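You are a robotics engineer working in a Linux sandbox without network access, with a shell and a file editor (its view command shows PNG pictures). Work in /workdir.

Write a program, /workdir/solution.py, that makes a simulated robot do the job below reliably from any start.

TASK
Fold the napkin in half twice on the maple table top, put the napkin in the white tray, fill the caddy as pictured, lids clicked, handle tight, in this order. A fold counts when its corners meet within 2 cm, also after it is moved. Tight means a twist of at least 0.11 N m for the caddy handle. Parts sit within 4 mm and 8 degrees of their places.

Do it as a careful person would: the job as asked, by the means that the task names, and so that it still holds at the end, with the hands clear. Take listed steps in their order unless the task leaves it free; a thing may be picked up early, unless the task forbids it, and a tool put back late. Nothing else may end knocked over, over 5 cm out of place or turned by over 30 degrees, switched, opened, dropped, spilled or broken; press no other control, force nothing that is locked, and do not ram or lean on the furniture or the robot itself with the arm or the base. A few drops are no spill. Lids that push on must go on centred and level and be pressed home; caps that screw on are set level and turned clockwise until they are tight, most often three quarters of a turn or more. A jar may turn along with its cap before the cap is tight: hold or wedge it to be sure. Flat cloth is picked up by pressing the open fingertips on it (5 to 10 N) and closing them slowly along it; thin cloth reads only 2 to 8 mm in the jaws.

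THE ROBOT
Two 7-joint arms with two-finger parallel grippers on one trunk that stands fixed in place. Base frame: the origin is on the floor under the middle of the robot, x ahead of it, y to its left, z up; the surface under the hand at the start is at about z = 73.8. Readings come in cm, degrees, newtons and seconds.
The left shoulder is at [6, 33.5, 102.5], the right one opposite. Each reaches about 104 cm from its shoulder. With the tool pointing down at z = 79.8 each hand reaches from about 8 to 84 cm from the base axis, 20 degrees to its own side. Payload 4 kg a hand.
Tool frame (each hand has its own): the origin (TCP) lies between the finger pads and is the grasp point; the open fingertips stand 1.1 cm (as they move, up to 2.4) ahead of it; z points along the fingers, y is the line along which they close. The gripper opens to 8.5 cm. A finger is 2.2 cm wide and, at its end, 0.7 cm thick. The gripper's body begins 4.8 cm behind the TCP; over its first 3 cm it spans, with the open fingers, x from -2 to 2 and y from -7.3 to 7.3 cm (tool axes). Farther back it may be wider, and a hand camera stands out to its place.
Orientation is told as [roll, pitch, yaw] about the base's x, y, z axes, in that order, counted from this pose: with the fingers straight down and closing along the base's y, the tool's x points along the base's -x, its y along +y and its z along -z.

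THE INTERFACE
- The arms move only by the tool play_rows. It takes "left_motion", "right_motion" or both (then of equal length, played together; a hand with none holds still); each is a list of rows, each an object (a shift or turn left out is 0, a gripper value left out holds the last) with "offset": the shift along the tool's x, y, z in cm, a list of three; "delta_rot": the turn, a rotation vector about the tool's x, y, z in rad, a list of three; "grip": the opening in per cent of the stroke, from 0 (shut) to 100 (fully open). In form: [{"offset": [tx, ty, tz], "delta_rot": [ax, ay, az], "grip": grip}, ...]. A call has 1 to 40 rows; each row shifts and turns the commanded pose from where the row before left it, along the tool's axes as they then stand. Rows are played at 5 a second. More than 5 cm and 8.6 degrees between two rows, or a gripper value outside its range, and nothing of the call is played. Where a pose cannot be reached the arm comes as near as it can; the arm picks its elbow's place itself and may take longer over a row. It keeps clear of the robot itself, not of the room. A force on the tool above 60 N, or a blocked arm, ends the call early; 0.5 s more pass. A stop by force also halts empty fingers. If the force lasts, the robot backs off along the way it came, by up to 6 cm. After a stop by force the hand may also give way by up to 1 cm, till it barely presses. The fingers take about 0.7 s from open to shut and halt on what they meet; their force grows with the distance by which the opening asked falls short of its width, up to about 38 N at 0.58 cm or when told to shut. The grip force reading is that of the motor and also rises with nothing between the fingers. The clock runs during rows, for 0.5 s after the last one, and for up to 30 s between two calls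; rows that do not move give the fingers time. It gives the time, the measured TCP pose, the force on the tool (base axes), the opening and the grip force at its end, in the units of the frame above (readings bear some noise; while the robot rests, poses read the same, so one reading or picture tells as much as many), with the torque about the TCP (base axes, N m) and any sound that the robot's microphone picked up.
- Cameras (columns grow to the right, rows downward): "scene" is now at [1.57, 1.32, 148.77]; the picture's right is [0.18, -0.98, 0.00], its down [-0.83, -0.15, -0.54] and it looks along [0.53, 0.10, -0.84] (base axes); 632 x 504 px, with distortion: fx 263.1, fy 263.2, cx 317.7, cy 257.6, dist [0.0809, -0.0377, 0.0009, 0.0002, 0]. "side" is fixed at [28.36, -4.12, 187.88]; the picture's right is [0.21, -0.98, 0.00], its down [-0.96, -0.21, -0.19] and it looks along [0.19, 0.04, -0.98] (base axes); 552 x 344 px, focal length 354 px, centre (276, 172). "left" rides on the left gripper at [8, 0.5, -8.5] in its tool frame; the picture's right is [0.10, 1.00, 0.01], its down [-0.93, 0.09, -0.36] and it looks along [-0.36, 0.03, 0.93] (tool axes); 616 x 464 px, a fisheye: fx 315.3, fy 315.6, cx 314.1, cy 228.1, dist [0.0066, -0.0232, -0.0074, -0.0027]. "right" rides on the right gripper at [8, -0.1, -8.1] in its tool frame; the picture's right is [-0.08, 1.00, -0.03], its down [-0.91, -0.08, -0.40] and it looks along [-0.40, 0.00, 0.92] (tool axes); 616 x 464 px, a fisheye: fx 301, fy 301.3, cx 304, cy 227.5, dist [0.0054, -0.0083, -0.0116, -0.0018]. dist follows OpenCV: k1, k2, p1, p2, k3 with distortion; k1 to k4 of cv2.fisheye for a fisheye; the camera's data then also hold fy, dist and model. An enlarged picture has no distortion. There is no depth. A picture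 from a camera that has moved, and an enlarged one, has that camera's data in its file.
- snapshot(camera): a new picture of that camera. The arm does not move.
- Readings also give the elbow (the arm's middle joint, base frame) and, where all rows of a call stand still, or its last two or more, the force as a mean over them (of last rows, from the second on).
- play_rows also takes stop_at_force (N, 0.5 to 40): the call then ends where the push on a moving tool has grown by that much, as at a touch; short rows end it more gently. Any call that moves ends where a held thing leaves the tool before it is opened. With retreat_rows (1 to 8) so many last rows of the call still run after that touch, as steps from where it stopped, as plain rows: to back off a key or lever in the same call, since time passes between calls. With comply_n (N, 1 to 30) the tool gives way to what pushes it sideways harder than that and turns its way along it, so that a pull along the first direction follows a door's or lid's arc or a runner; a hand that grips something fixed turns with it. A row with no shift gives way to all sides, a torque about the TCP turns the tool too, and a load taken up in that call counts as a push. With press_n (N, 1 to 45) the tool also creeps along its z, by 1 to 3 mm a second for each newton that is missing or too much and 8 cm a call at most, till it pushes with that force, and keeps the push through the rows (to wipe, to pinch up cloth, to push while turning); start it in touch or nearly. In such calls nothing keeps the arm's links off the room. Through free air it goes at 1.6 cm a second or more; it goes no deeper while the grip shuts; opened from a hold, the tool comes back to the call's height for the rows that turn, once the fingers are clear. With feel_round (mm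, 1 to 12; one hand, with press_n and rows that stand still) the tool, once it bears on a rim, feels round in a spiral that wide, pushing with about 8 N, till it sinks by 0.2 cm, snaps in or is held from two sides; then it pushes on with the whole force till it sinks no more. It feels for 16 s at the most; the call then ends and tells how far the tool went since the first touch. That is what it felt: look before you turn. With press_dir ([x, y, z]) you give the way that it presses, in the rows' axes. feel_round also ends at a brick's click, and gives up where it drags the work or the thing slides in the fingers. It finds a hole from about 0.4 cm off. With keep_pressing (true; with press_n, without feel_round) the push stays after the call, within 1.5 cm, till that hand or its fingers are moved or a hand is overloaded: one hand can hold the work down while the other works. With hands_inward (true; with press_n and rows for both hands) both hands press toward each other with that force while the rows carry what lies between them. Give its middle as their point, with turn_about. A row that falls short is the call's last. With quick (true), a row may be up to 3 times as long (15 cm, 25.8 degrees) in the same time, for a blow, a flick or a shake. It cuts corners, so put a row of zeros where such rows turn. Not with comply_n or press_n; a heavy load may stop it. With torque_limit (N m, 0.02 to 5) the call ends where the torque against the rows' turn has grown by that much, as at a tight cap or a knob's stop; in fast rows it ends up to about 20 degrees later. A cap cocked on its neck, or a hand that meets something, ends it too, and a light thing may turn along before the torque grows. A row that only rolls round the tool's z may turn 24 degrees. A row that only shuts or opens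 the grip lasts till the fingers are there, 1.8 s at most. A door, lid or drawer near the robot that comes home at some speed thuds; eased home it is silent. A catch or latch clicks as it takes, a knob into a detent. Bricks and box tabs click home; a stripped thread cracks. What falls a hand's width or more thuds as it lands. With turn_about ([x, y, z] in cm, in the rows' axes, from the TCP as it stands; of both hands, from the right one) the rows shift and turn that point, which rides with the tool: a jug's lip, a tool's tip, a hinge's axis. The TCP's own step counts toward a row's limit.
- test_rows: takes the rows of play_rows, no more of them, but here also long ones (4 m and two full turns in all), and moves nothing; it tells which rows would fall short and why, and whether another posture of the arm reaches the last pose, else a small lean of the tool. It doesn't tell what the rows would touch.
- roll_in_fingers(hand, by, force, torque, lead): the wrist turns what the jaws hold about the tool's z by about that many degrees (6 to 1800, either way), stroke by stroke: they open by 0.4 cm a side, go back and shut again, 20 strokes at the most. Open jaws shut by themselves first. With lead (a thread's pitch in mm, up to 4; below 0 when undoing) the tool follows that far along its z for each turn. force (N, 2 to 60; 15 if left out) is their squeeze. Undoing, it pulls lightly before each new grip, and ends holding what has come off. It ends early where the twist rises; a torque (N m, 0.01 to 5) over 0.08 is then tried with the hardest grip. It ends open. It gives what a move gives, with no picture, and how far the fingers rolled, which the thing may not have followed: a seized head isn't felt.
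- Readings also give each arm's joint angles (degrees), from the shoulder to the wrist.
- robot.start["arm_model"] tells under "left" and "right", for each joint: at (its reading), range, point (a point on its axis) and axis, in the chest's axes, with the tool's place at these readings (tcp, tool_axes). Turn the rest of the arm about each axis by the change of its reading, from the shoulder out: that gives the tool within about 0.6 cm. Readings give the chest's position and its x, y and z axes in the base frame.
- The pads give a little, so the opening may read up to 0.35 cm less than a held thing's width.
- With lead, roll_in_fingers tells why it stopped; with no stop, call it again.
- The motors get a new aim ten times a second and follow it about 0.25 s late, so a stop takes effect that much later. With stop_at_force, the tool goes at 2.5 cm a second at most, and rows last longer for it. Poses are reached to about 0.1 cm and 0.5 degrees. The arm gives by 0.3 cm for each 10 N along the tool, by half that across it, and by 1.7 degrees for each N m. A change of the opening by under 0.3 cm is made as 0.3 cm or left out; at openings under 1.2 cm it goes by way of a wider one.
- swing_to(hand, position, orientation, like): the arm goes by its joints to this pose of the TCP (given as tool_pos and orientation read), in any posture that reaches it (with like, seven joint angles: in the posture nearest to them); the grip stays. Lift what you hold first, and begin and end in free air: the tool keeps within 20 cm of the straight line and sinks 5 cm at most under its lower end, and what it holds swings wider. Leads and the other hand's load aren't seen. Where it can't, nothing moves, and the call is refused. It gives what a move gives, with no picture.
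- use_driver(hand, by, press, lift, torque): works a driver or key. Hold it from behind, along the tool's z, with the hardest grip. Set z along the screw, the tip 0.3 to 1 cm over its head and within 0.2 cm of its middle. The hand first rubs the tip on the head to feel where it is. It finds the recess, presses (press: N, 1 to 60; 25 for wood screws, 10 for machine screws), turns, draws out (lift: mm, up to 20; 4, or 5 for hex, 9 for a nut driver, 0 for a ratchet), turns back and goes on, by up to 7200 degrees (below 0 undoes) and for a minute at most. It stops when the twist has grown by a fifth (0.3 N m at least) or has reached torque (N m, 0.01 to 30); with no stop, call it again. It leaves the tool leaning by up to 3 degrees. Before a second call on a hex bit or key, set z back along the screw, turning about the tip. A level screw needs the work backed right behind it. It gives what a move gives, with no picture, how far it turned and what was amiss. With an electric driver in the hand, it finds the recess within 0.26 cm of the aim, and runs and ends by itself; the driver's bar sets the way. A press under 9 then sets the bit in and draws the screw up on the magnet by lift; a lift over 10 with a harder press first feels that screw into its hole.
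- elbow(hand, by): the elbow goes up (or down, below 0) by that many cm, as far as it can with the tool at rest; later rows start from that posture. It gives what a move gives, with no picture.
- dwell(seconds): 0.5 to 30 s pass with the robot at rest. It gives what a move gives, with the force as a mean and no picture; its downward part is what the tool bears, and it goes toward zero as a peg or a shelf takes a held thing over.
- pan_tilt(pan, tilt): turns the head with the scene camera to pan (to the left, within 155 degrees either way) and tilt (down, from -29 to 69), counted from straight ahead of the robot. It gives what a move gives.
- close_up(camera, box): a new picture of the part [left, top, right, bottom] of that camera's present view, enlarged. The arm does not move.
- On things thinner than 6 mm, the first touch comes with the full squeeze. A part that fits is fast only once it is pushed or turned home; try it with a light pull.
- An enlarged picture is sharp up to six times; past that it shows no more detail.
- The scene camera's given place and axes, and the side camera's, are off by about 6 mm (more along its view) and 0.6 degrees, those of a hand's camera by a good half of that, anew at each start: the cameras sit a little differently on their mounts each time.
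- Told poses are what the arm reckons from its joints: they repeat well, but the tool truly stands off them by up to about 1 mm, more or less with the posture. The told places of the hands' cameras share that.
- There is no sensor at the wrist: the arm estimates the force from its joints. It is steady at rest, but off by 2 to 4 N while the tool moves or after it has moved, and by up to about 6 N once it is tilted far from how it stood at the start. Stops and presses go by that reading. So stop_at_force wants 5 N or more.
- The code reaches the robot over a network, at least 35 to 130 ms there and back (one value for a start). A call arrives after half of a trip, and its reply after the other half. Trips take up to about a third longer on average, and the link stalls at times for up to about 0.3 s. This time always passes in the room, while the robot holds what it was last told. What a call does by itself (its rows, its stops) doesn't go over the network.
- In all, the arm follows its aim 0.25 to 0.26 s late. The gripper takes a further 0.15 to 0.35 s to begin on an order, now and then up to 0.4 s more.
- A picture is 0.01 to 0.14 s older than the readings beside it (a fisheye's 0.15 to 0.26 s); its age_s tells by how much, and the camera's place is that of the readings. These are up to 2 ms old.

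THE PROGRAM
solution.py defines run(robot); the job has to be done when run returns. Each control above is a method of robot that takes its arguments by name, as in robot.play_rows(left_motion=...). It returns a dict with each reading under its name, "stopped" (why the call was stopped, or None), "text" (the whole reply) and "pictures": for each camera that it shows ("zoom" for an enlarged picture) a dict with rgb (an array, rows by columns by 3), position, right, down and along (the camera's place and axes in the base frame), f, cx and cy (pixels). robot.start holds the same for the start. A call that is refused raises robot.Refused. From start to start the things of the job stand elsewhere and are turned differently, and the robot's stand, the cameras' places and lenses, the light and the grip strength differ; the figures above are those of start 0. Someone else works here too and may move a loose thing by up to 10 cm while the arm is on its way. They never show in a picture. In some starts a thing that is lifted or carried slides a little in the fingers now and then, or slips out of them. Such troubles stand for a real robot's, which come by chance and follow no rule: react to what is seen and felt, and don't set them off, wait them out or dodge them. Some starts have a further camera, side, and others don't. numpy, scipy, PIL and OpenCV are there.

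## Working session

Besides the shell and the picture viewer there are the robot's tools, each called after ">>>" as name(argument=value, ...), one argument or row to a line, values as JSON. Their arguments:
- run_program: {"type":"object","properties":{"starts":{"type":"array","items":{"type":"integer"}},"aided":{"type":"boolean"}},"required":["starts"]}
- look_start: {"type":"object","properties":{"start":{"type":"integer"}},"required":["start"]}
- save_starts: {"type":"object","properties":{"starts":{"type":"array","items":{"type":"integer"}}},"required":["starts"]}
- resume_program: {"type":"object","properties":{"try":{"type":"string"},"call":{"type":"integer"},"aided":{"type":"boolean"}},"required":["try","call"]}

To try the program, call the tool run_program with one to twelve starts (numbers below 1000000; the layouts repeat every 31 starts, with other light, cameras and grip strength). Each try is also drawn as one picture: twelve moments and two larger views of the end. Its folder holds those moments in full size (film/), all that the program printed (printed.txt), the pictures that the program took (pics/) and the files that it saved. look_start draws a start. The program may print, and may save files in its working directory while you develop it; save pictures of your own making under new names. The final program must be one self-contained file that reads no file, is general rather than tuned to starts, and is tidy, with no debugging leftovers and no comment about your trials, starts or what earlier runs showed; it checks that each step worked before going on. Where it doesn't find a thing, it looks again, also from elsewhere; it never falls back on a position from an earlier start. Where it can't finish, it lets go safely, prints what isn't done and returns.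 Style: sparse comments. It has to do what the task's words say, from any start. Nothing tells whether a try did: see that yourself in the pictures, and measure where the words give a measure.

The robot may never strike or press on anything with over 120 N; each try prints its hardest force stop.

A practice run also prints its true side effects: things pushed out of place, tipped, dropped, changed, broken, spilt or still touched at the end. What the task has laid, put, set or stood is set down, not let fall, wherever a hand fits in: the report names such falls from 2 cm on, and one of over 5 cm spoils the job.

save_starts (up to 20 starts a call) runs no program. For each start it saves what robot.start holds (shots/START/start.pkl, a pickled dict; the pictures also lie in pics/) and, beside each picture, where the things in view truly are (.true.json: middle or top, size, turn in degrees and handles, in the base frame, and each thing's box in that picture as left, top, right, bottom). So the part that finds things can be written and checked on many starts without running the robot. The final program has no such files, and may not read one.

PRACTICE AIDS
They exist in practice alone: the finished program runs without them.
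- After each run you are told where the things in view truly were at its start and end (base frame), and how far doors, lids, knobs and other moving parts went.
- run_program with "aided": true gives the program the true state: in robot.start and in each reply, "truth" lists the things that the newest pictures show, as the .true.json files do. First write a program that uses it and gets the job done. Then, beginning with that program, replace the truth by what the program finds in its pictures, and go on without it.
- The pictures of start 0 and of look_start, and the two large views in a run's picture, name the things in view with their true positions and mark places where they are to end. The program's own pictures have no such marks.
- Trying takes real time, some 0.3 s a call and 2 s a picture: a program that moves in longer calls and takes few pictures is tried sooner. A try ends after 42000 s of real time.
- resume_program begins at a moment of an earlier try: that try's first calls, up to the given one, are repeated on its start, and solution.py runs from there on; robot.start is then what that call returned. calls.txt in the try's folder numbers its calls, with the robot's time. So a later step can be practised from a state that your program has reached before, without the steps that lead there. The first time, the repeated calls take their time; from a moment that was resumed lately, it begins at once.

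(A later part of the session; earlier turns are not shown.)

View /workdir/pics/m.png

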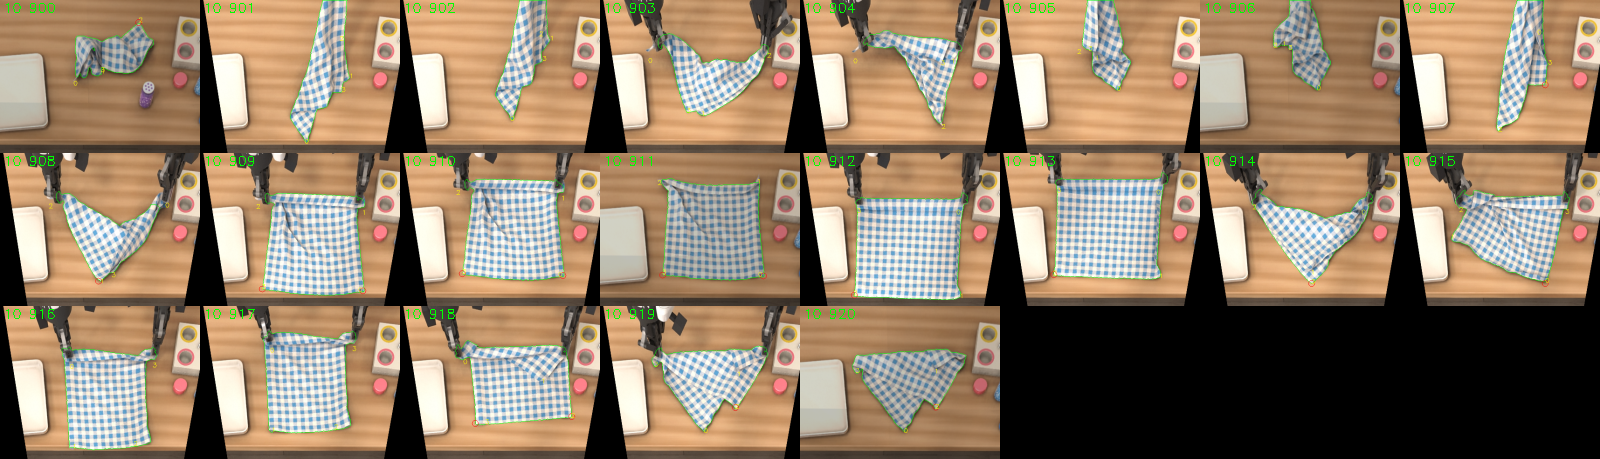

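```bash
cd /workdir && ls && wc -l src/*.py dev/*.py && cat src/h_cloth.py
```

```text
__pycache__
dev
pics
runs
shots
solution.py
src
src_v4
src_v5
src_v6
start0
   180 src/a_geom.py
   191 src/b_robot.py
   163 src/c_sight.py
   256 src/d_find.py
   363 src/e_site.py
   279 src/f_parts.py
   201 src/g_caddy.py
   138 src/h_cloth.py
   737 src/i_napkin.py
    29 src/j_main.py
    34 dev/base0.py
    12 dev/c1.py
    24 dev/c2.py
    37 dev/c3.py
    19 dev/c4.py
    26 dev/c5.py
    11 dev/calls.py
    85 dev/cloth0.py
    27 dev/d1.py
   132 dev/devlib.py
    27 dev/e1.py
    26 dev/e10.py
    15 dev/e11.py
    16 dev/e12.py
    18 dev/e13.py
    22 dev/e14.py
    19 dev/e2.py
    12 dev/e3.py
    19 dev/e4.py
    17 dev/e5.py
    17 dev/e6.py
    22 dev/e7.py
    18 dev/e8.py
    24 dev/e9.py
     7 dev/ed.py
    16 dev/fk.py
     4 dev/last.py
     7 dev/lay.py
    15 dev/lay2.py
    11 dev/lib8.py
    17 dev/mont.py
    14 dev/n1.py
    14 dev/n2.py
    21 dev/n3.py
    12 dev/n4.py
    12 dev/n5.py
    22 dev/off.py
    19 dev/p1.py
    13 dev/p2.py
    11 dev/p3.py
    19 dev/p4.py
    12 dev/pv.py
    12 dev/q1.py
    15 dev/q2.py
    13 dev/q3.py
     6 dev/q4.py
    10 dev/q5.py
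    13 dev/r1.py
     9 dev/r2.py
    42 dev/space.py
    22 dev/states.py
     6 dev/t1.py
     9 dev/t2.py
    11 dev/t3.py
     7 dev/t4.py
    14 dev/t5.py
    13 dev/t6.py
    23 dev/t7.py
    22 dev/t8.py
     7 dev/t9.py
     8 dev/tail.py
    18 dev/tips.py
     6 dev/truth.py
    15 dev/u1.py
    16 dev/u2.py
  3779 total


NAPKIN, CHECK, HEM = 32., 1.165, 0.855

Corner = collections.namedtuple('Corner', 'xy yaw score plain')
Packet = collections.namedtuple('Packet', 'hem yaw length depth area')
Border = collections.namedtuple('Border', 'xy yaw plainness')


def standard(values):
    values = values - values.mean(-1, keepdims=True)
    return values / (np.linalg.norm(values, axis=-1, keepdims=True) + 1e-9)


class Cloth(Photo):
    """The checked napkin as a picture shows it."""

    def __init__(self, site, view, middle, half):
        self.table = table = site.table
        self.eye = view.eye
        self.view = view  # DEV
        super().__init__(view, middle, half, site.level(0.2), 0.15)
        self.blue = -self.tint.real - self.tint.imag
        open_top = table.in_view(view, self.xy, table.z, 5) & ~self.covered(view, table.z, site.posts(['napkin', 'tray']))
        open_top &= self.rgb.max(2) > 25
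        checks = open_top & (self.blue > 0.2) & (hue_gap(self.tint, 'blue') < 35)
        checks = self.reshaped(self.reshaped(checks, cv2.MORPH_OPEN, 0.15), cv2.MORPH_CLOSE, 1.1)
        near = ndimage.distance_transform_edt(~self.largest(checks)) * self.cell
        bare = ~self.covered(view, table.z, site.posts(['napkin'])) & ~site.in_tray(self.xy, 0.)
        bare &= (table.local(self.xy)[..., 0] > -0.3) | (self.rgb.max(2) > 0.75 * np.median(self.rgb.max(2)[near < 1]))
        pale = table.woodiness(self.tint) < 0.5
        self.mask = self.largest(self.reshaped(open_top & pale & (near <= 1.9 * bare), cv2.MORPH_OPEN, 0.3))
        self.spots = self.xy[self.mask]
        self.area = len(self.spots) * self.cell ** 2

    def reshaped(self, mask, operation, radius):
        return cv2.morphologyEx(mask.astype(np.uint8), operation, self.disc(radius)) > 0

    @staticmethod
    def largest(mask):
        labels, count = ndimage.label(mask)
        return labels == 1 + np.argmax(np.bincount(labels.ravel(), minlength=2)[1:])

    def covered(self, view, z, posts):
        """The cells that these posts hide."""
        mask = np.zeros((self.n, self.n), np.uint8)
        for *xy, radius, top in posts:
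            ends = self.to_cells([xy, view.eye[:2] + (xy - view.eye[:2]) * (view.eye[2] - z) / (view.eye[2] - z - top)])
            cv2.line(mask, *np.round(ends).astype(int).tolist(), 1, int(2 * radius / self.cell) + 2)
        return mask > 0

    def pick(self, raster, places):
        cells = (places - complex(*self.origin)) / self.cell + (0.5 + 0.5j)
        return raster[cells.imag.astype(int).clip(0, self.n - 1), cells.real.astype(int).clip(0, self.n - 1)]

    def corners(self):
        """The napkin's own corners that lie flat and free. Their edges run along yaw and yaw + 90 degrees."""
        steps = HEM + (np.arange(-2, 9) + 0.5) * CHECK / 3
        patch = np.add.outer(steps, 1j * steps).ravel()
        patch = patch[np.abs(patch) < 4.3]
        around = np.r_[steps - 0.5j, 1j * steps - 0.5]
        first, second = ((-1) ** ((part(patch) - HEM) // CHECK) for part in (np.real, np.imag))
        patterns = standard(np.array([first + second, first - second]))
        share = self.mean(self.mask, 2.5)
        rim = self.reshaped(self.mask, cv2.MORPH_DILATE, 0.7) & (share > 0.14) & (share < 0.33)
        places, yaws = self.xy[rim] @ [1, 1j], np.arange(0, 360, 4)
        scores = np.zeros((self.n, self.n))
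        kinds = np.zeros((self.n, self.n), int)
        trials = []
        for spin in np.exp(1j * np.radians(yaws)):
            inner, outer = (np.add.outer(places, offsets * spin) for offsets in (patch, around))
            shape = self.pick(self.mask, inner).mean(1) ** 2 * (1 - self.pick(self.mask, outer).mean(1))
            trials += list(np.abs(patterns @ standard(self.pick(self.blue, inner)).T) * shape)
        scores[rim], kinds[rim] = np.max(trials, 0), np.argmax(trials, 0)
        return [Corner(xy, yaws[kinds[cell] // 2], score, kinds[cell] % 2 == 0)
                for xy, cell, score in self.peaks(scores, 0.7, 4, 3.) if self.table.local(xy)[0] > -2.5]

    def near_corners(self):
        """The two corners of a whole hem that lies stretched out nearest to the robot, or none."""
        pairs = [(a, b) for a, b in itertools.permutations(self.corners, 2)
                 if a.plain != b.plain and 22 < norm(a.xy - b.xy) < NAPKIN + 1.5
                 and abs(wrap(heading(b.xy - a.xy) - a.yaw)) < 30 and abs(wrap(heading(a.xy - b.xy) - b.yaw - 90)) < 30]
        return min(pairs, key=lambda pair: self.table.local(pair[0].xy + pair[1].xy)[0], default=())

    def footprint(self):
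        """The spots that are cloth even if the heap stands up and hides the table behind it."""
        sight = self.spots - self.eye[:2]
        return self.spots[self.read(self.mask, self.spots + 2.2 * sight / (self.eye[2] - self.table.z)) > 0.5]

    def border(self):
        """Points a centimetre apart, anticlockwise round the cloth, and how plainly each lies on a flat, straight hem."""
        line = max(cv2.findContours(self.mask.astype(np.uint8), cv2.RETR_EXTERNAL, cv2.CHAIN_APPROX_NONE)[0], key=len)
        line = ndimage.gaussian_filter1d(self.to_xy(line[::-1, 0]), 2, axis=0, mode='wrap') @ [1, 1j]
        walked = np.cumsum(np.abs(line - np.roll(line, 1)))
        line = np.interp(np.arange(1, walked[-1]), walked, line)
        chords = np.roll(line, -3) - np.roll(line, 3)
        window = np.add.outer(np.arange(-7.5, 8), 1j * np.arange(1, 9)).ravel() * CHECK / 4
        blue = standard(self.pick(self.blue, line[:, None] + np.outer(chords / np.abs(chords), window)))
        waves = [np.abs(blue @ np.exp(1j * np.pi * part(window) / CHECK)) for part in (np.real, np.imag)]
        plainness = 2 * np.min(waves, 0) / np.sqrt(len(window)) * np.interp(np.abs(chords), [5.5, 5.85], [0, 1])
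        return Border(np.c_[line.real, line.imag], np.degrees(np.angle(chords)), plainness)

    def locate(self, corner, goal):
        """Count checks from a corner to a point of the cloth: its place, and how clear the checks were on the way."""
        axes = way(corner.yaw + np.array([0, 90])).T
        steps = np.linspace(-2, 2, 17) * CHECK
        window = np.stack(np.meshgrid(steps, steps), -1).reshape(-1, 2)
        weights = np.outer(np.hanning(17), np.hanning(17)).ravel() / 64
        place = corner.xy + goal @ axes
        for _ in range(4):
            spots = np.linspace(corner.xy + 2.5 * axes.sum(0), place, 40)[:, None] + window
            blue = self.read(self.blue, spots)
            blue -= (blue @ weights)[:, None]
            blue /= np.sqrt(blue ** 2 @ weights + 1e-6)[:, None]
            carrier = 1j * np.exp(-1j * np.pi * ((spots - corner.xy) @ axes.T - HEM) / CHECK)
            waves = np.einsum('nm,nmk->nk', blue * weights, carrier)
            slip = np.unwrap(np.angle(waves * np.sign(waves[0].real)), axis=0)[-1] * CHECK / np.pi
            place = corner.xy + (goal - slip) @ axes
        return place, np.abs(waves).min() / 0.45

    def packet(self, facing):
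        """The folded cloth as a rectangle that faces about this way. The hem is its near side, from left to right."""
        yaw = facing + wrap(cv2.minAreaRect(self.spots.astype(np.float32))[2] - facing, 90)
        ahead, aside = (self.spots @ way(yaw + np.array([0, 90]))).T
        hem = []
        for side in (1, -1):
            near = ahead[side * aside > (side * aside).max() - 4].min()
            hem.append(spun((near, side * (side * aside[ahead < near + 4]).max()), yaw))
        depths = [np.ptp(ahead[np.abs(aside - middle) < 1]) for middle in np.percentile(aside, [15, 30, 50, 70, 85])]
        return Packet(np.array(hem), heading(hem[0] - hem[1]) - 90, norm(hem[0] - hem[1]), np.median(depths), self.area)

    def posts(self):
        """The heap as upright cylinders, highest in its middle."""
        depth = (ndimage.distance_transform_edt(self.mask) * self.cell)[::8, ::8]
        keep = (depth > 0.5) & ((depth < 2) | (np.indices(depth.shape) % 2 == 0).all(0))
        return [(*xy, min(d, 2.), min(1 + d, 4.5)) for xy, d in zip(self.xy[::8, ::8][keep], depth[keep])]
```

```bash
cd /workdir && head -c 29000 src/i_napkin.py
```

```text
TRAIL = 13.
SKEW, OVERHANG, BITE, SCOOP_GAP, STRIP_WIDTH = 9., 2.9, 2.3, 6., 15.7
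ARCH = [(0.02, 4), (0.08, 7.3), (0.17, 10), (0.29, 11.8), (0.42, 12.5), (0.55, 12), (0.68, 9), (0.8, 5.8), (0.91, 3), (1, 1.4)]

Pinch = collections.namedtuple('Pinch', 'xy closing gap force anchored')
Hold = collections.namedtuple('Hold', 'worth pinch inward')
Takeup = collections.namedtuple('Takeup', 'cost pinches stances')
Station = collections.namedtuple('Station', 'xy height yaw span pitch tilt')


class Missed(Trouble):
    """A pinch came up empty."""


class Slipped(Trouble):
    """A hand lost the cloth."""


def crowding(arms, options, gaps, apart=15):
    """A cost for each pairing of the two arms' stances, for hands or forearms that come too near each other."""
    hands, forearms = [], []
    for arm, stances, gap in zip(arms, options, gaps):
        hands.append(np.array([pos + hand_balls(gap)[:, :3] @ R.T for _, pos, R in stances]))
        forearms.append(np.array([np.linspace(arm.shoulder, pos - WRIST * R[:, 2], 16) for _, pos, R in stances]))
    hands, forearms = (np.linalg.norm(a[:, None, :, None] - b[None, :, None], axis=-1) for a, b in (hands, forearms))
    radii = hand_balls(0)[:, 3]
    return 30 * np.maximum(0, 3 - (hands - radii - radii[:, None]).min((2, 3))) + 12 * np.maximum(0, apart - forearms.min((2, 3)))


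def holds_cloth(arm):
    return 0.08 <= arm.gap < 2.5


def closing_rows(arm, pinch):
    """Rows that close the fingers slowly; an anchored pinch leaves the finger on its closing side in place."""
    count = max(1, int(arm.gap / 0.5))
    step = arm.axes.T @ at(way(pinch.closing), 0) * pinch.anchored * arm.gap / 2 / count
    gaps = np.linspace(min(arm.gap, STROKE), 0, count + 1)[1:]
    rows = [{'grip': 100 * gap / STROKE, 'offset': (step * bool(i) + [0.01 * (-1) ** i, 0, 0]).tolist()}
            for i, gap in enumerate([*gaps, 0.])]
    return [{}, *rows, {'grip': 0}]


def extend(tracks, goals, speed):
    """Add equally many poses to each arm's track, up to its goal."""
    count = max(len(arm.path(*goal, tracks[arm][-1], speed)) for arm, goal in goals.items())
    for arm, goal in goals.items():
        tracks[arm] += arm.path(*goal, tracks[arm][-1], rows=count)


class Draper:
    """Pinches the cloth with one hand or both, carries it and lays it down.

    A station gives the point between the hands, the way they face, their distance, their forward lean
    and how much higher the left one is.
    """

    def __init__(self, site):
        self.site, self.bot = site, site.bot
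        self.held, self.steady = {}, []
        self.station = None

    def pinch_stances(self, arm, pinch, spin, goal):
        site = self.site
        yaws, leans = tilted([pinch.closing + 90, pinch.closing - 90], range(-50, 51, 5))
        points = at(pinch.xy, site.table.z) + np.outer(1.1 * np.abs(tool(yaws, leans)[:, 2, 0]), UP)
        stances = []
        for cost, pos, R in site.stances(arm, points, tip_reach(pinch.gap), yaws, leans, pinch.gap, ['napkin']):
            roll = arm.roll_of(pos, R) + spin - wrap(arm.bearing(goal, turn(UP, spin) @ R) - arm.bearing(pos, R))
            stances.append(Stance(cost + 3 * max(0, abs(roll) - 135) + 2 * max(0, norm(goal - arm.shoulder[:2]) - 55), pos, R))
        return stances

    def plan(self, pinches, goal, spin=0.):
        """The best stances for these hands' pinches. Two hands are to end side by side at the goal, one turned by spin."""
        arms = self.bot.arms
        if all(arm in pinches or arm in self.held for arm in arms):
            left, right = (pinches[arm].xy if arm in pinches else arm.tip[:2] for arm in arms)
            spin = wrap(self.site.table.yaw + 90 - heading(left - right))
        options = [self.pinch_stances(arm, pinches[arm], spin, goal) if arm in pinches else [Stance(0, arm.pos, arm.axes)]
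                   for arm in arms]
        costs = np.add.outer(*([stance.cost for stance in stances] for stances in options))
        costs += crowding(arms, options, [pinches.get(arm, arm).gap for arm in arms])
        best = np.unravel_index(costs.argmin(), costs.shape)
        return Takeup(costs.min() + 2 * max(0, abs(spin) - 95) * (len(pinches) + len(self.held) - 1), pinches,
                      {arm: stances[i] for arm, stances, i in zip(arms, options, best) if arm in pinches})

    def pleat(self, plan):
        """Press the fingertips on the cloth and close them slowly."""
        site = self.site
        for arm, (_, pos, R) in plan.stances.items():
            aside = 3 * arm.side * site.table.leftward * (len(plan.stances) - 1)
            site.travel(arm, arm.within_reach(pos + at(aside, 9), R), R, plan.pinches[arm].gap)
        for height in (6, 0.5):
            self.bot.move_both({arm: (pos + height * UP, R) for arm, (_, pos, R) in plan.stances.items()}, speed=1.5)
        force = max(pinch.force for pinch in plan.pinches.values())
        for _ in range(5):
            if not self.bot.play({arm: closing_rows(arm, pinch) for arm, pinch in plan.pinches.items()}, press_n=force):
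                break

    def pinch(self, plan, facing=None):
        self.pleat(plan)
        self.hold(plan, facing)

    def hold(self, plan, facing=None):
        log('pinched', round(plan.cost), [(arm.name, self.site.table.local(p.xy).round(1).tolist(), arm.gap) for arm, p in plan.pinches.items()])  # DEV
        if not all(holds_cloth(arm) for arm in plan.stances):
            self.let_go(plan.stances)
            raise Missed('the fingers did not catch the napkin')
        self.steady = list(self.held)
        self.take_station([*self.held, *plan.stances], facing)
        self.held.update({arm: turn(UP, -self.station.yaw) @ arm.axes for arm in plan.stances})

    def take_station(self, arms, facing):
        tips = np.array([arm.tip for arm in self.bot.arms if arm in arms]) - self.site.table.z * UP
        middle, across = tips.mean(0), tips[0] - tips[-1]
        yaw = heading(across) - 90 if len(tips) == 2 else facing
        self.station = Station(middle[:2], middle[2], yaw, norm(across[:2]), 0., across[2])

    def check_hold(self):
        empty = [arm for arm in self.held if not holds_cloth(arm)]
        if empty:
            log('slipped', [arm.name for arm in empty])  # DEV
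            self.let_go(empty)
            raise Slipped('the napkin slipped out of the fingers')

    def pose(self, arm, station):
        site = self.site
        xy = station.xy + arm.side * station.span / 2 * way(station.yaw + 90)
        posts = site.posts(['napkin'])
        below = posts[np.linalg.norm(posts[:, :2] - xy, axis=1) < posts[:, 2] + 1.8, 3]
        height = max([station.height + arm.side * station.tilt / 2, *below + 1.2])
        pitches = np.arange(-60, 62, 2)
        yaw = site.table.yaw if arm in self.steady else station.yaw
        poses = [yaw_and_lean(turn(UP, yaw) @ turn([0, -1, 0], pitch) @ self.held[arm]) for pitch in pitches]
        stances = site.stances(arm, at(xy, site.level(height)), tip_reach(0), *map(np.array, zip(*poses)), 0, ['napkin'])
        return stances[np.argmin([s.cost for s in stances] + 1.5 * np.abs(pitches - station.pitch))][1:]

    def carry(self, *changes, speed=2.5):
        """Pass through stations, each given by what differs from the one before."""
        poses = {arm: [(arm.pos, arm.axes)] for arm in self.held}
        for change in changes:
            start, end = self.station, self.station._replace(**change)
            end = end._replace(yaw=start.yaw + wrap(end.yaw - start.yaw))
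            legs = int(abs(end.yaw - start.yaw) / 15) + 1
            for share in np.arange(1, legs + 1) / legs:
                self.station = Station(*(a + share * (b - a) for a, b in zip(start, end)))
                extend(poses, {arm: self.pose(arm, self.station) for arm in self.held}, speed)
        self.follow(poses)

    def follow(self, tracks):
        """Cloth that settles in the fingers can stop a move; it then goes on from where it is."""
        for _ in range(4):
            stopped = self.bot.play({arm: arm.rows(track[1:]) for arm, track in tracks.items()})
            self.check_hold()
            if not stopped or 'blocked' in stopped:
                break
            done = np.argmin(sum(np.array([norm(pos - arm.pos) for pos, _ in track]) for arm, track in tracks.items()))
            rest, tracks = tracks, {arm: [(arm.pos, arm.axes)] for arm in tracks}
            extend(tracks, {arm: track[done] for arm, track in rest.items()}, 2)
            tracks = {arm: track + rest[arm][done + 1:] for arm, track in tracks.items()}
        log('carried', [(arm.name, round(norm(arm.pos - t[-1][0]), 1), round(angle_between(arm.axes, t[-1][1]))) for arm, t in tracks.items()]) if any(norm(arm.pos - t[-1][0]) > 1.5 for arm, t in tracks.items()) else 0  # DEV
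        if any(norm(arm.pos - track[-1][0]) > 5 for arm, track in tracks.items()):
            self.take_station(self.held, self.station.yaw)
            raise Trouble('the arms cannot carry the napkin that way')

    def stretch(self, most):
        """Draw the left hand away until the resting right hand feels the cloth pull."""
        left, right = self.bot.arms
        apart, rest = unit(left.tip - right.tip), right.force
        for _ in range(10):
            pull, left_over = (right.force - rest) @ apart, most - norm(left.tip - right.tip)
            if pull > 0.6 or left_over < 0.2:
                break
            if left_over > 3:
                left.shift(apart * left_over, speed=0.3, stop_at_force=5)
            else:
                left.shift(apart * 0.3)
        log('stretched %.1f -> %.1f pull %.1f' % (self.station.span, norm(left.tip - right.tip), pull), _)  # DEV
        if pull > 2:
            left.shift(apart * (1 - pull) / 12)
        self.station = self.station._replace(xy=(left.tip + right.tip)[:2] / 2, span=norm((left.tip - right.tip)[:2]))

    def hang(self, side, length, depth=-5):
        """Lift the cloth and let it hang down before the table's front edge."""
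        table, start = self.site.table, self.station
        low = max(start.height, 4 + abs(start.tilt) / 2)
        swung = bool(self.steady) * 0.6 * wrap(table.yaw - start.yaw)
        self.carry(dict(height=low, span=max(0, start.span - 0.3)), speed=1)
        span = max(self.station.span, min(24, np.hypot(start.span, start.tilt) - 1))
        self.carry(dict(height=max(low, length / 2), yaw=start.yaw + swung, tilt=0.7 * start.tilt),
                   dict(height=length, yaw=table.yaw, xy=table.spot(12, side), tilt=0, span=span),
                   dict(height=length + 1, xy=table.spot(depth, side)))

    def drag_in(self, side, depth, height, skew=0.):
        """Draw the hanging cloth over the table's edge, which keeps its end from folding under."""
        table = self.site.table
        self.carry(dict(xy=table.spot(-5, side), height=5))
        self.carry(dict(xy=table.spot(0, side), height=4.5, pitch=-10),
                   dict(xy=table.spot(6, side + 0.03 * skew), height=height + 1, pitch=-25, yaw=table.yaw + skew / 2),
                   dict(xy=table.spot(depth, side + 0.14 * skew), height=height, pitch=-30, yaw=table.yaw + skew),
                   speed=1.5)

    def let_go(self, arms, ahead=0.):
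        arms = list(arms)
        self.held = {arm: axes for arm, axes in self.held.items() if arm not in arms}
        self.bot.play({arm: [{'grip': min(100, 35 + 12 * arm.gap)}, {}] for arm in arms})
        for step, speed in ((at(ahead * way(self.station.yaw if ahead else 0), 2), 1), (8 * UP, 2.5)):
            self.bot.move_both({arm: (arm.within_reach(arm.pos + step, arm.axes), None) for arm in arms}, speed=speed)
        self.site.park(*arms)
        if self.held:
            self.take_station(self.held, self.station.yaw)

    def lay_down(self, ahead=2.5):
        self.carry(dict(height=1.5), speed=1.5)
        self.let_go(self.held, ahead)

    def slide(self, middle, spread, stops):
        """Press the open fingertips on the folded cloth and slide it through these places and turns."""
        site, options = self.site, []
        yaws, leans = tilted([spread + 90, spread - 90], range(-30, 31, 5))
        for arm in self.bot.arms:
            legs = [site.stances(arm, at(xy, site.level(0.9)), tip_reach(SCOOP_GAP), yaws + spin,
                                 leans @ turn(UP, -spin)[:2, :2], SCOOP_GAP, ['napkin']) for xy, spin in [(middle, 0), *stops]]
            for stances in zip(*legs):
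                rolls = [arm.roll_of(pos, R) for _, pos, R in stances]
                options.append((sum(stance.cost for stance in stances) + 300 * (np.abs(np.diff(rolls)).max() > 180), arm, stances))
        cost, arm, ((_, pos, R), *stances) = min(options, key=lambda option: option[0])
        log('slide', arm.name, round(cost))  # DEV
        site.travel(arm, arm.within_reach(pos + 5 * UP, R), R, SCOOP_GAP)
        arm.move(pos, R, speed=1)
        tracks = {arm: [(pos, R)]}
        for stance in stances:
            extend(tracks, {arm: stance[1:]}, 0.8)
        arm.play([{}] * 7 + arm.rows(tracks[arm]) + [{}] * 2, press_n=5)
        arm.move(arm.within_reach(arm.pos + 6 * UP, arm.axes), speed=1.5)


class Overhang:
    """Corners of the folded napkin that hang over the table's edge, where a hand can take them all by their faces.

    Places on the cloth are told from these corners: along the hem that runs by the table's edge, and across it.
    """

    def __init__(self, draper, arm, corner, facing):
        self.draper, self.site, self.bot = draper, draper.site, draper.bot
        self.arm, self.corner, self.yaw = arm, corner, facing - 90 * arm.side
        self.frame = np.array([way(self.yaw), way(facing)])

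    def stance(self):
        """The pose that has the lower finger beneath the corners."""
        arm, table = self.arm, self.site.table
        start = self.corner + BITE * self.frame[0]
        spot = start - self.frame[1] * (table.local(start)[0] + 1.8) / (self.frame[1] @ table.inward)
        splay, lean, roll = np.array(list(itertools.product(range(0, 21, 5), range(55, 81, 5), range(0, 31, 10)))).T
        headings = self.yaw + arm.side * splay
        yaws, leans = headings - arm.side * (90 + roll), (way(headings) * lean).T
        points = at(spot, table.z - 3.1) + arm.side * SCOOP_GAP / 2 * tool(yaws, leans)[..., 1]
        stances = self.site.stances(arm, points, tip_reach(SCOOP_GAP), yaws, leans, SCOOP_GAP, ['napkin'])
        return min((stance._replace(cost=stance.cost + 0.3 * turned) for stance, turned in zip(stances, splay + roll)),
                   key=lambda stance: stance.cost)

    def cramp(self, length):
        """A cost for things that stand where cloth of this length would lie."""
        spots = self.corner + list(itertools.product(np.linspace(0, length, 17), range(0, 17, 2))) @ self.frame
        return 25 * max(0, 2.5 - self.site.room_at(spots, ['napkin']).min())

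    def take(self):
        arm, site = self.arm, self.site
        _, pos, R = self.stance()
        before = pos - at(6 * unit(R[:2, 2]), 0)
        poses = site.route(arm, before, R, SCOOP_GAP)
        arm.play(arm.rows(poses[:len(poses) // 2 + 1], SCOOP_GAP))
        arm.raise_elbow()
        site.travel(arm, before, R, SCOOP_GAP)
        arm.move(pos, R, speed=1, stop_at_force=10)
        arm.move(pos + at(-0.3 * site.table.inward, 3.3), R, speed=0.7)
        gaps = np.linspace(SCOOP_GAP, 0, 9)
        poses = [(arm.pos - R @ [0, arm.side * (SCOOP_GAP - gap) / 2, tip_reach(gap) - tip_reach(SCOOP_GAP)], R) for gap in gaps]
        arm.play(arm.rows(poses, [*gaps[1:], 0]) + [{'grip': 0}])
        if not holds_cloth(arm):
            self.release([arm])
            raise Missed('the fingers did not catch the overhanging corners')

    def release(self, arms):
        """Draw the fingers off the cloth's end, which then falls forward."""
        self.draper.held = {}
        self.bot.play({arm: [{'grip': min(100, 15 + 12 * arm.gap)}] for arm in arms})
        tracks = {arm: arm.path(arm.within_reach(arm.pos - 4 * arm.axes[:, 2], arm.axes), rows=6) for arm in arms}
        self.bot.play({arm: arm.rows(track, np.linspace(2, 4.5, 6)) for arm, track in tracks.items()})
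        self.bot.move_both({arm: (arm.within_reach(arm.pos + 6 * UP, arm.axes), None) for arm in arms})


class Turner(Overhang):
    """Turns the overhanging end of the once folded napkin over onto the other end."""

    def cost(self):
        ends = {self.arm: (NAPKIN - 3, 1), self.arm.other: (NAPKIN - 4, STRIP_WIDTH)}
        far = sum(max(0, norm(self.corner + end @ self.frame - arm.shoulder[:2]) - 66) for arm, end in ends.items())
        return self.stance().cost + self.crease_hold().cost + self.cramp(NAPKIN) + 2 * far

    def crease_hold(self):
        pinch = Pinch(self.corner + (1.75, STRIP_WIDTH - 0.8) @ self.frame, self.yaw, 4.7, 10, True)
        return self.draper.plan({self.arm.other: pinch}, pinch.xy + 26 * self.frame[0])

    def carry(self, goals):
        """Move both hands' fingertips over an arch to their goals, leaning back more and more."""
        site, arms = self.site, self.bot.arms
        tracks = {arm: [(arm.pos, arm.axes)] for arm in arms}
        tweaks = np.array(list(itertools.product(range(-15, 16, 5), repeat=2)))
        for share, height in ARCH:
            options, costs = [], []
            for arm in arms:
                yaw, lean = yaw_and_lean(arm.axes)
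                tip = at(arm.tip[:2] + share * (goals[arm] - arm.tip[:2]), site.level(height))
                yaws = np.full(len(tweaks), yaw + min(1, 2 * share) * wrap(self.yaw + 90 - yaw, 180))
                lean = lean + share * ((-25, 15 * (arm is self.arm)) @ self.frame - lean)
                leans = yaw_and_lean(tracks[arm][-1][1])[1] + tweaks
                options.append(site.stances(arm, tip, tip_reach(0), yaws, leans, 3 * share, ['napkin'], lean))
                costs.append([stance.cost for stance in options[-1]])
            costs = np.add.outer(*costs) + crowding(arms, options, (0, 0), 0)
            best = np.unravel_index(costs.argmin(), costs.shape)
            extend(tracks, {arm: stances[i][1:] for arm, stances, i in zip(arms, options, best)}, 1.8)
        log('arc', round(costs.min()), [(self.frame @ yaw_and_lean(t[-1][1])[1]).round().tolist() for t in tracks.values()])  # DEV
        self.draper.follow(tracks)

    def drawn(self, target):
        """Where the far corner has got to while this end was taken up."""
        before = (self.site.cloth.spots @ self.frame[0]).max()
        self.site.look_at_cloth(self.corner + (NAPKIN / 2, 8) @ self.frame)
        pull = before - (self.site.cloth.spots @ self.frame[0]).max()
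        log('pull %.1f' % pull); snapshot(self.site)  # DEV
        return target - self.frame[0] * (pull if -1 < pull < 2.5 else 0.8)

    def turn_over(self, target):
        arm, other = self.arm, self.arm.other
        self.take()
        bites = {arm: (-3.2, (arm.tip[:2] - self.corner) @ self.frame[1] + 0.4), other: (-3.5, STRIP_WIDTH - 0.8)}
        arm.shift(at(0.8 * self.frame[1], 0.8))
        try:
            self.draper.pleat(self.crease_hold())
            target = self.drawn(target)
            self.draper.held = dict.fromkeys(self.bot.arms, TOOL_DOWN)
            self.draper.check_hold()
            self.carry({hand: target + bite @ self.frame for hand, bite in bites.items()})
            corners(self.site, 'over')  # DEV
        finally:
            self.release([hand for hand in self.bot.arms if hand.gap < 2.5])


class Tower(Overhang):
    """Tows the twice folded napkin by its four corners over the rim into the tray."""

    def cost(self):
        return self.stance().cost + self.cramp(NAPKIN / 2)

    def landing(self, end, facing):
        """The cost of ending there with the napkin facing that way, and the best way for the hand to face."""
        (yaw, lean), options = yaw_and_lean(self.arm.axes), []
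        for turned in range(0, 91, 15):
            spin = facing + turned + 131 - heading(lean)
            leans = np.outer(np.arange(-30, 46, 5), way(heading(lean) + spin))
            stance = self.site.stance(self.arm, at(end, self.site.level(1.8)), tip_reach(0), np.full(len(leans), yaw + spin),
                                      leans, 3., ['napkin'], leans[-1])
            options.append((stance.cost + 0.3 * abs(turned - 20), turned))
        return min(options)

    def track(self):
        """The stations that leave the trailing napkin square in the tray."""
        site, tray, tracks = self.site, self.site.tray, []
        start, facing, lead = self.arm.tip[:2], self.yaw - 131, 8.
        for way_in in tray.yaw + np.arange(49, 360, 90):
            end = tray.xy + lead * way(way_in)
            cost, turned = self.landing(end, way_in)
            for aside, run_up in itertools.product(range(-40, 41, 10), (4, 8, 14, 20)):
                via, tail = tray.xy - run_up * way(way_in + aside), start - TRAIL * way(facing)
                spots, yaws = np.vstack([np.linspace(start, via, 12)[1:], np.linspace(via, end, 12)[1:]]), []
                for xy in spots:
                    tail = xy - TRAIL * unit(xy - tail)
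                    yaws.append(facing + wrap(heading(xy - tail) - facing))
                middles = spots - lead * way(yaws).T
                room = min(site.room_at(middles, ['napkin', 'tray']).min(), site.table.local(middles)[:, 0].min() + 5)
                turns = wrap(np.diff([facing, heading(via - start), heading(end - via)]))
                flaws = (3 * abs(wrap(yaws[-1] - way_in)) + np.sum(turns ** 2) / 300 + 3 * max(0, abs(turns[0]) - 95)
                         + 8 * max(0, 12 - room) + 2 * max(0, norm(via - self.arm.shoulder[:2]) - 72))
                tracks.append((cost + flaws, spots, yaws + np.linspace(0, turned, len(yaws)) - facing))
        cost, spots, spins = min(tracks, key=lambda track: track[0])
        log('track', round(cost), site.table.local(spots[[0, 10, -1]]).round().tolist(), spins[[10, -1]].round())  # DEV
        return [dict(xy=xy, yaw=self.draper.station.yaw + spin, height=5, pitch=-45) for xy, spin in zip(spots, spins)]

    def tow(self):
        arm, draper = self.arm, self.draper
        self.take()
        corners(self.site, 'taken')  # DEV
        yaw, lean = yaw_and_lean(arm.axes)
        draper.take_station([arm], heading(-lean))
        draper.station = draper.station._replace(pitch=-norm(lean))
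        draper.held, draper.steady = {arm: tool(yaw - draper.station.yaw)}, []
        try:
            track = self.track()
            draper.carry(dict(xy=draper.station.xy + self.frame[1] - self.frame[0], height=3), speed=1)
            draper.carry(*track[:-3], speed=1.5)
            draper.carry(track[-1] | dict(height=1.8), speed=1)
        finally:
            self.release([arm])


class Folder:
    """Spreads the napkin, folds it twice and lays it in the tray."""

    def __init__(self, picker):
        self.picker, self.site, self.draper = picker, picker.site, Draper(picker.site)
        self.hidden = self.site.cloth.spots[::40]
        self.misses, self.at_corner = [], dict.fromkeys(self.site.bot.arms, False)
        self.folds, self.place, self.corners_toward = 0, None, 0.

    def lane(self):
        """How far from the table's end the spread napkin best fits between the caddy and the tray."""
        site, table = self.site, self.site.table
        posts = site.posts(['napkin', *site.parts])
        depth, side = table.local(posts).T
        middles = np.arange(table.local(site.caddy.xy)[1], table.local(site.tray.xy)[1], 0.5)
        overlap = np.maximum(0, NAPKIN / 2 + 2.5 + posts[:, 2] - np.abs(side - middles[:, None]))
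        weights = np.interp(depth, [8, 11, 18.5, 22, 32, 38], [2, 7, 7, 1, 0.6, 0])
        return middles[np.argmin((overlap * weights).max(1) - 0.001 * middles)]

    def strays(self):
        """The parts that lie in the napkin's way."""
        table, limit = self.site.table, self.lane() - NAPKIN / 2 - 4
        return [name for name, part in self.site.parts.items()
                if any(depth < 40 and side > limit for depth, side in table.local(part_posts(name, part)))]

    def put_aside(self, name):
        table, limit = self.site.table, self.lane() - NAPKIN / 2 - (7 if name[0] == 'shaker' else 5)

        def wanted(spots):
            side = table.local(spots)[:, 1]
            return -20 * np.maximum(0, side - limit) - 0.05 * side

        self.picker.move(name, *self.picker.free_spot(name, wanted))

    def clear_lane(self):
        """Move the parts aside that can be gripped; true when none is left in the way or hidden."""
        site, picker = self.site, self.picker
        for _ in range(12):
            costs = {name: min(grip.cost for grip in picker.grips(name, site.parts[name])) for name in self.strays()}
            log('strays', {title(n): round(c) for n, c in costs.items()}) if costs else 0  # DEV
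            if not costs or min(costs.values()) > 70:
                break
            picker.persist(self.put_aside, min(costs, key=costs.get))
        return not self.strays() and (len(site.parts) == 2 * len(WELLS) + 1 or len(self.hidden) < 8)

    def is_free(self, spots):
        site = self.site
        return (site.room_at(spots, ['napkin']) > 0.8) & ~site.in_tray(spots, 0.) & (site.table.local(spots)[:, 0] > 1.8)

    def tips(self):
        """Pinches across the cloth's outermost points, the thinnest being worth the most."""
        cloth, tips = self.site.cloth, []
        spots = cloth.footprint()[::5]
        free = spots[self.is_free(spots)]
        for end in free[np.unique(np.argmax(free @ way(np.arange(0, 360, 15)), axis=0))] if len(free) else []:
            xy = free[np.linalg.norm(free - end, axis=1) < 5.5].mean(0)
            area = 5 * cloth.cell ** 2 * np.sum(np.linalg.norm(spots - end, axis=1) < 6)
            if all(norm(xy - other.pinch.xy) > 1 for other in tips):
                tips.append(Hold(35 - area, Pinch(xy, heading(end - xy) + 90, 5.4, 14, False), heading(xy - end)))
        return tips

    def hem_holds(self):
        border = self.site.cloth.border
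        plainness = ndimage.minimum_filter1d(border.plainness, 3, mode='wrap')
        return [Hold(30 * plain - 5, Pinch(xy + 0.85 * way(yaw + 90), yaw, 5.6, 14, False), yaw + 90)
                for xy, yaw, plain in zip(border.xy, border.yaw, plainness) if plain > 0.55]

    def corner_hold(self, corner, edge):
        """A pinch on one of a corner's hems, far enough from the corner to leave that uncreased."""
        border, toward = self.site.cloth.border, corner.yaw + 90 * edge
        xy = corner.xy + 3.6 * way(toward) + 0.85 * way(corner.yaw + 90 * (1 - edge))
        plainness = border.plainness[np.linalg.norm(border.xy - xy - 0.5 * way(toward), axis=1).argmin()]
        return Hold(20 + 60 * plainness, Pinch(xy, toward, 4.7, 14, True), corner.yaw + 45)

    def holds(self, holder):
        """Where to pinch next: best at a corner next to the one that is held, else at the cloth's trailing end."""
        holds = self.tips() + self.hem_holds()
        for corner, edge in itertools.product(self.site.cloth.corners, (0, 1)):
            hold = self.corner_hold(corner, edge)
            if holder and 18 < norm(holder.tip - at(corner.xy, self.site.table.z)) < 33:
                askew = abs(wrap(heading(holder.tip[:2] - corner.xy) - corner.yaw - 90 * (1 - edge)))
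                hold = hold._replace(worth=hold.worth + np.interp(askew, [20, 45], [60, 0]))
            holds.append(hold)
        spots = np.reshape([hold.pinch.xy for hold in holds], (-1, 2))
        flaws = sum(40 * (np.linalg.norm(spots - miss, axis=1) < 2.5) for miss in self.misses) + 300 * ~self.is_free(spots)
        if holder:
            apart = np.linalg.norm(spots - holder.tip[:2], axis=1)
            too_near = (apart < 17) | ((holder.tip[:2] - spots) @ self.site.table.inward < 4)
            flaws = flaws + 2.5 * self.site.table.local(spots)[:, 0] + np.abs(apart - 27) + 400 * too_near
        return sorted((hold._replace(worth=hold.worth - flaw) for hold, flaw in zip(holds, flaws)), key=lambda hold: -hold.worth)

    def plan(self, left, right):
        return self.draper.plan(dict(zip(self.site.bot.arms, (left, right))), self.site.table.spot(8, self.lane()))

    def take_corner(self):
        """Pinch the napkin with a free hand; false if it offers no hold."""
        site, draper, goal = self.site, self.draper, self.site.table.spot(8, self.lane())
        holder, self.misses = next(iter(draper.held), None), []
        for force in (14, 17, 17, 17):
            options = []
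            for hold, arm in itertools.product(self.holds(holder), [holder.other] if holder else site.bot.arms):
                if all(-hold.worth < option[0] for option in options):
                    facing = site.table.yaw + np.clip(wrap(hold.inward + 90 * arm.side - site.table.yaw), -90, 90)
                    plan = draper.plan({arm: hold.pinch._replace(
```

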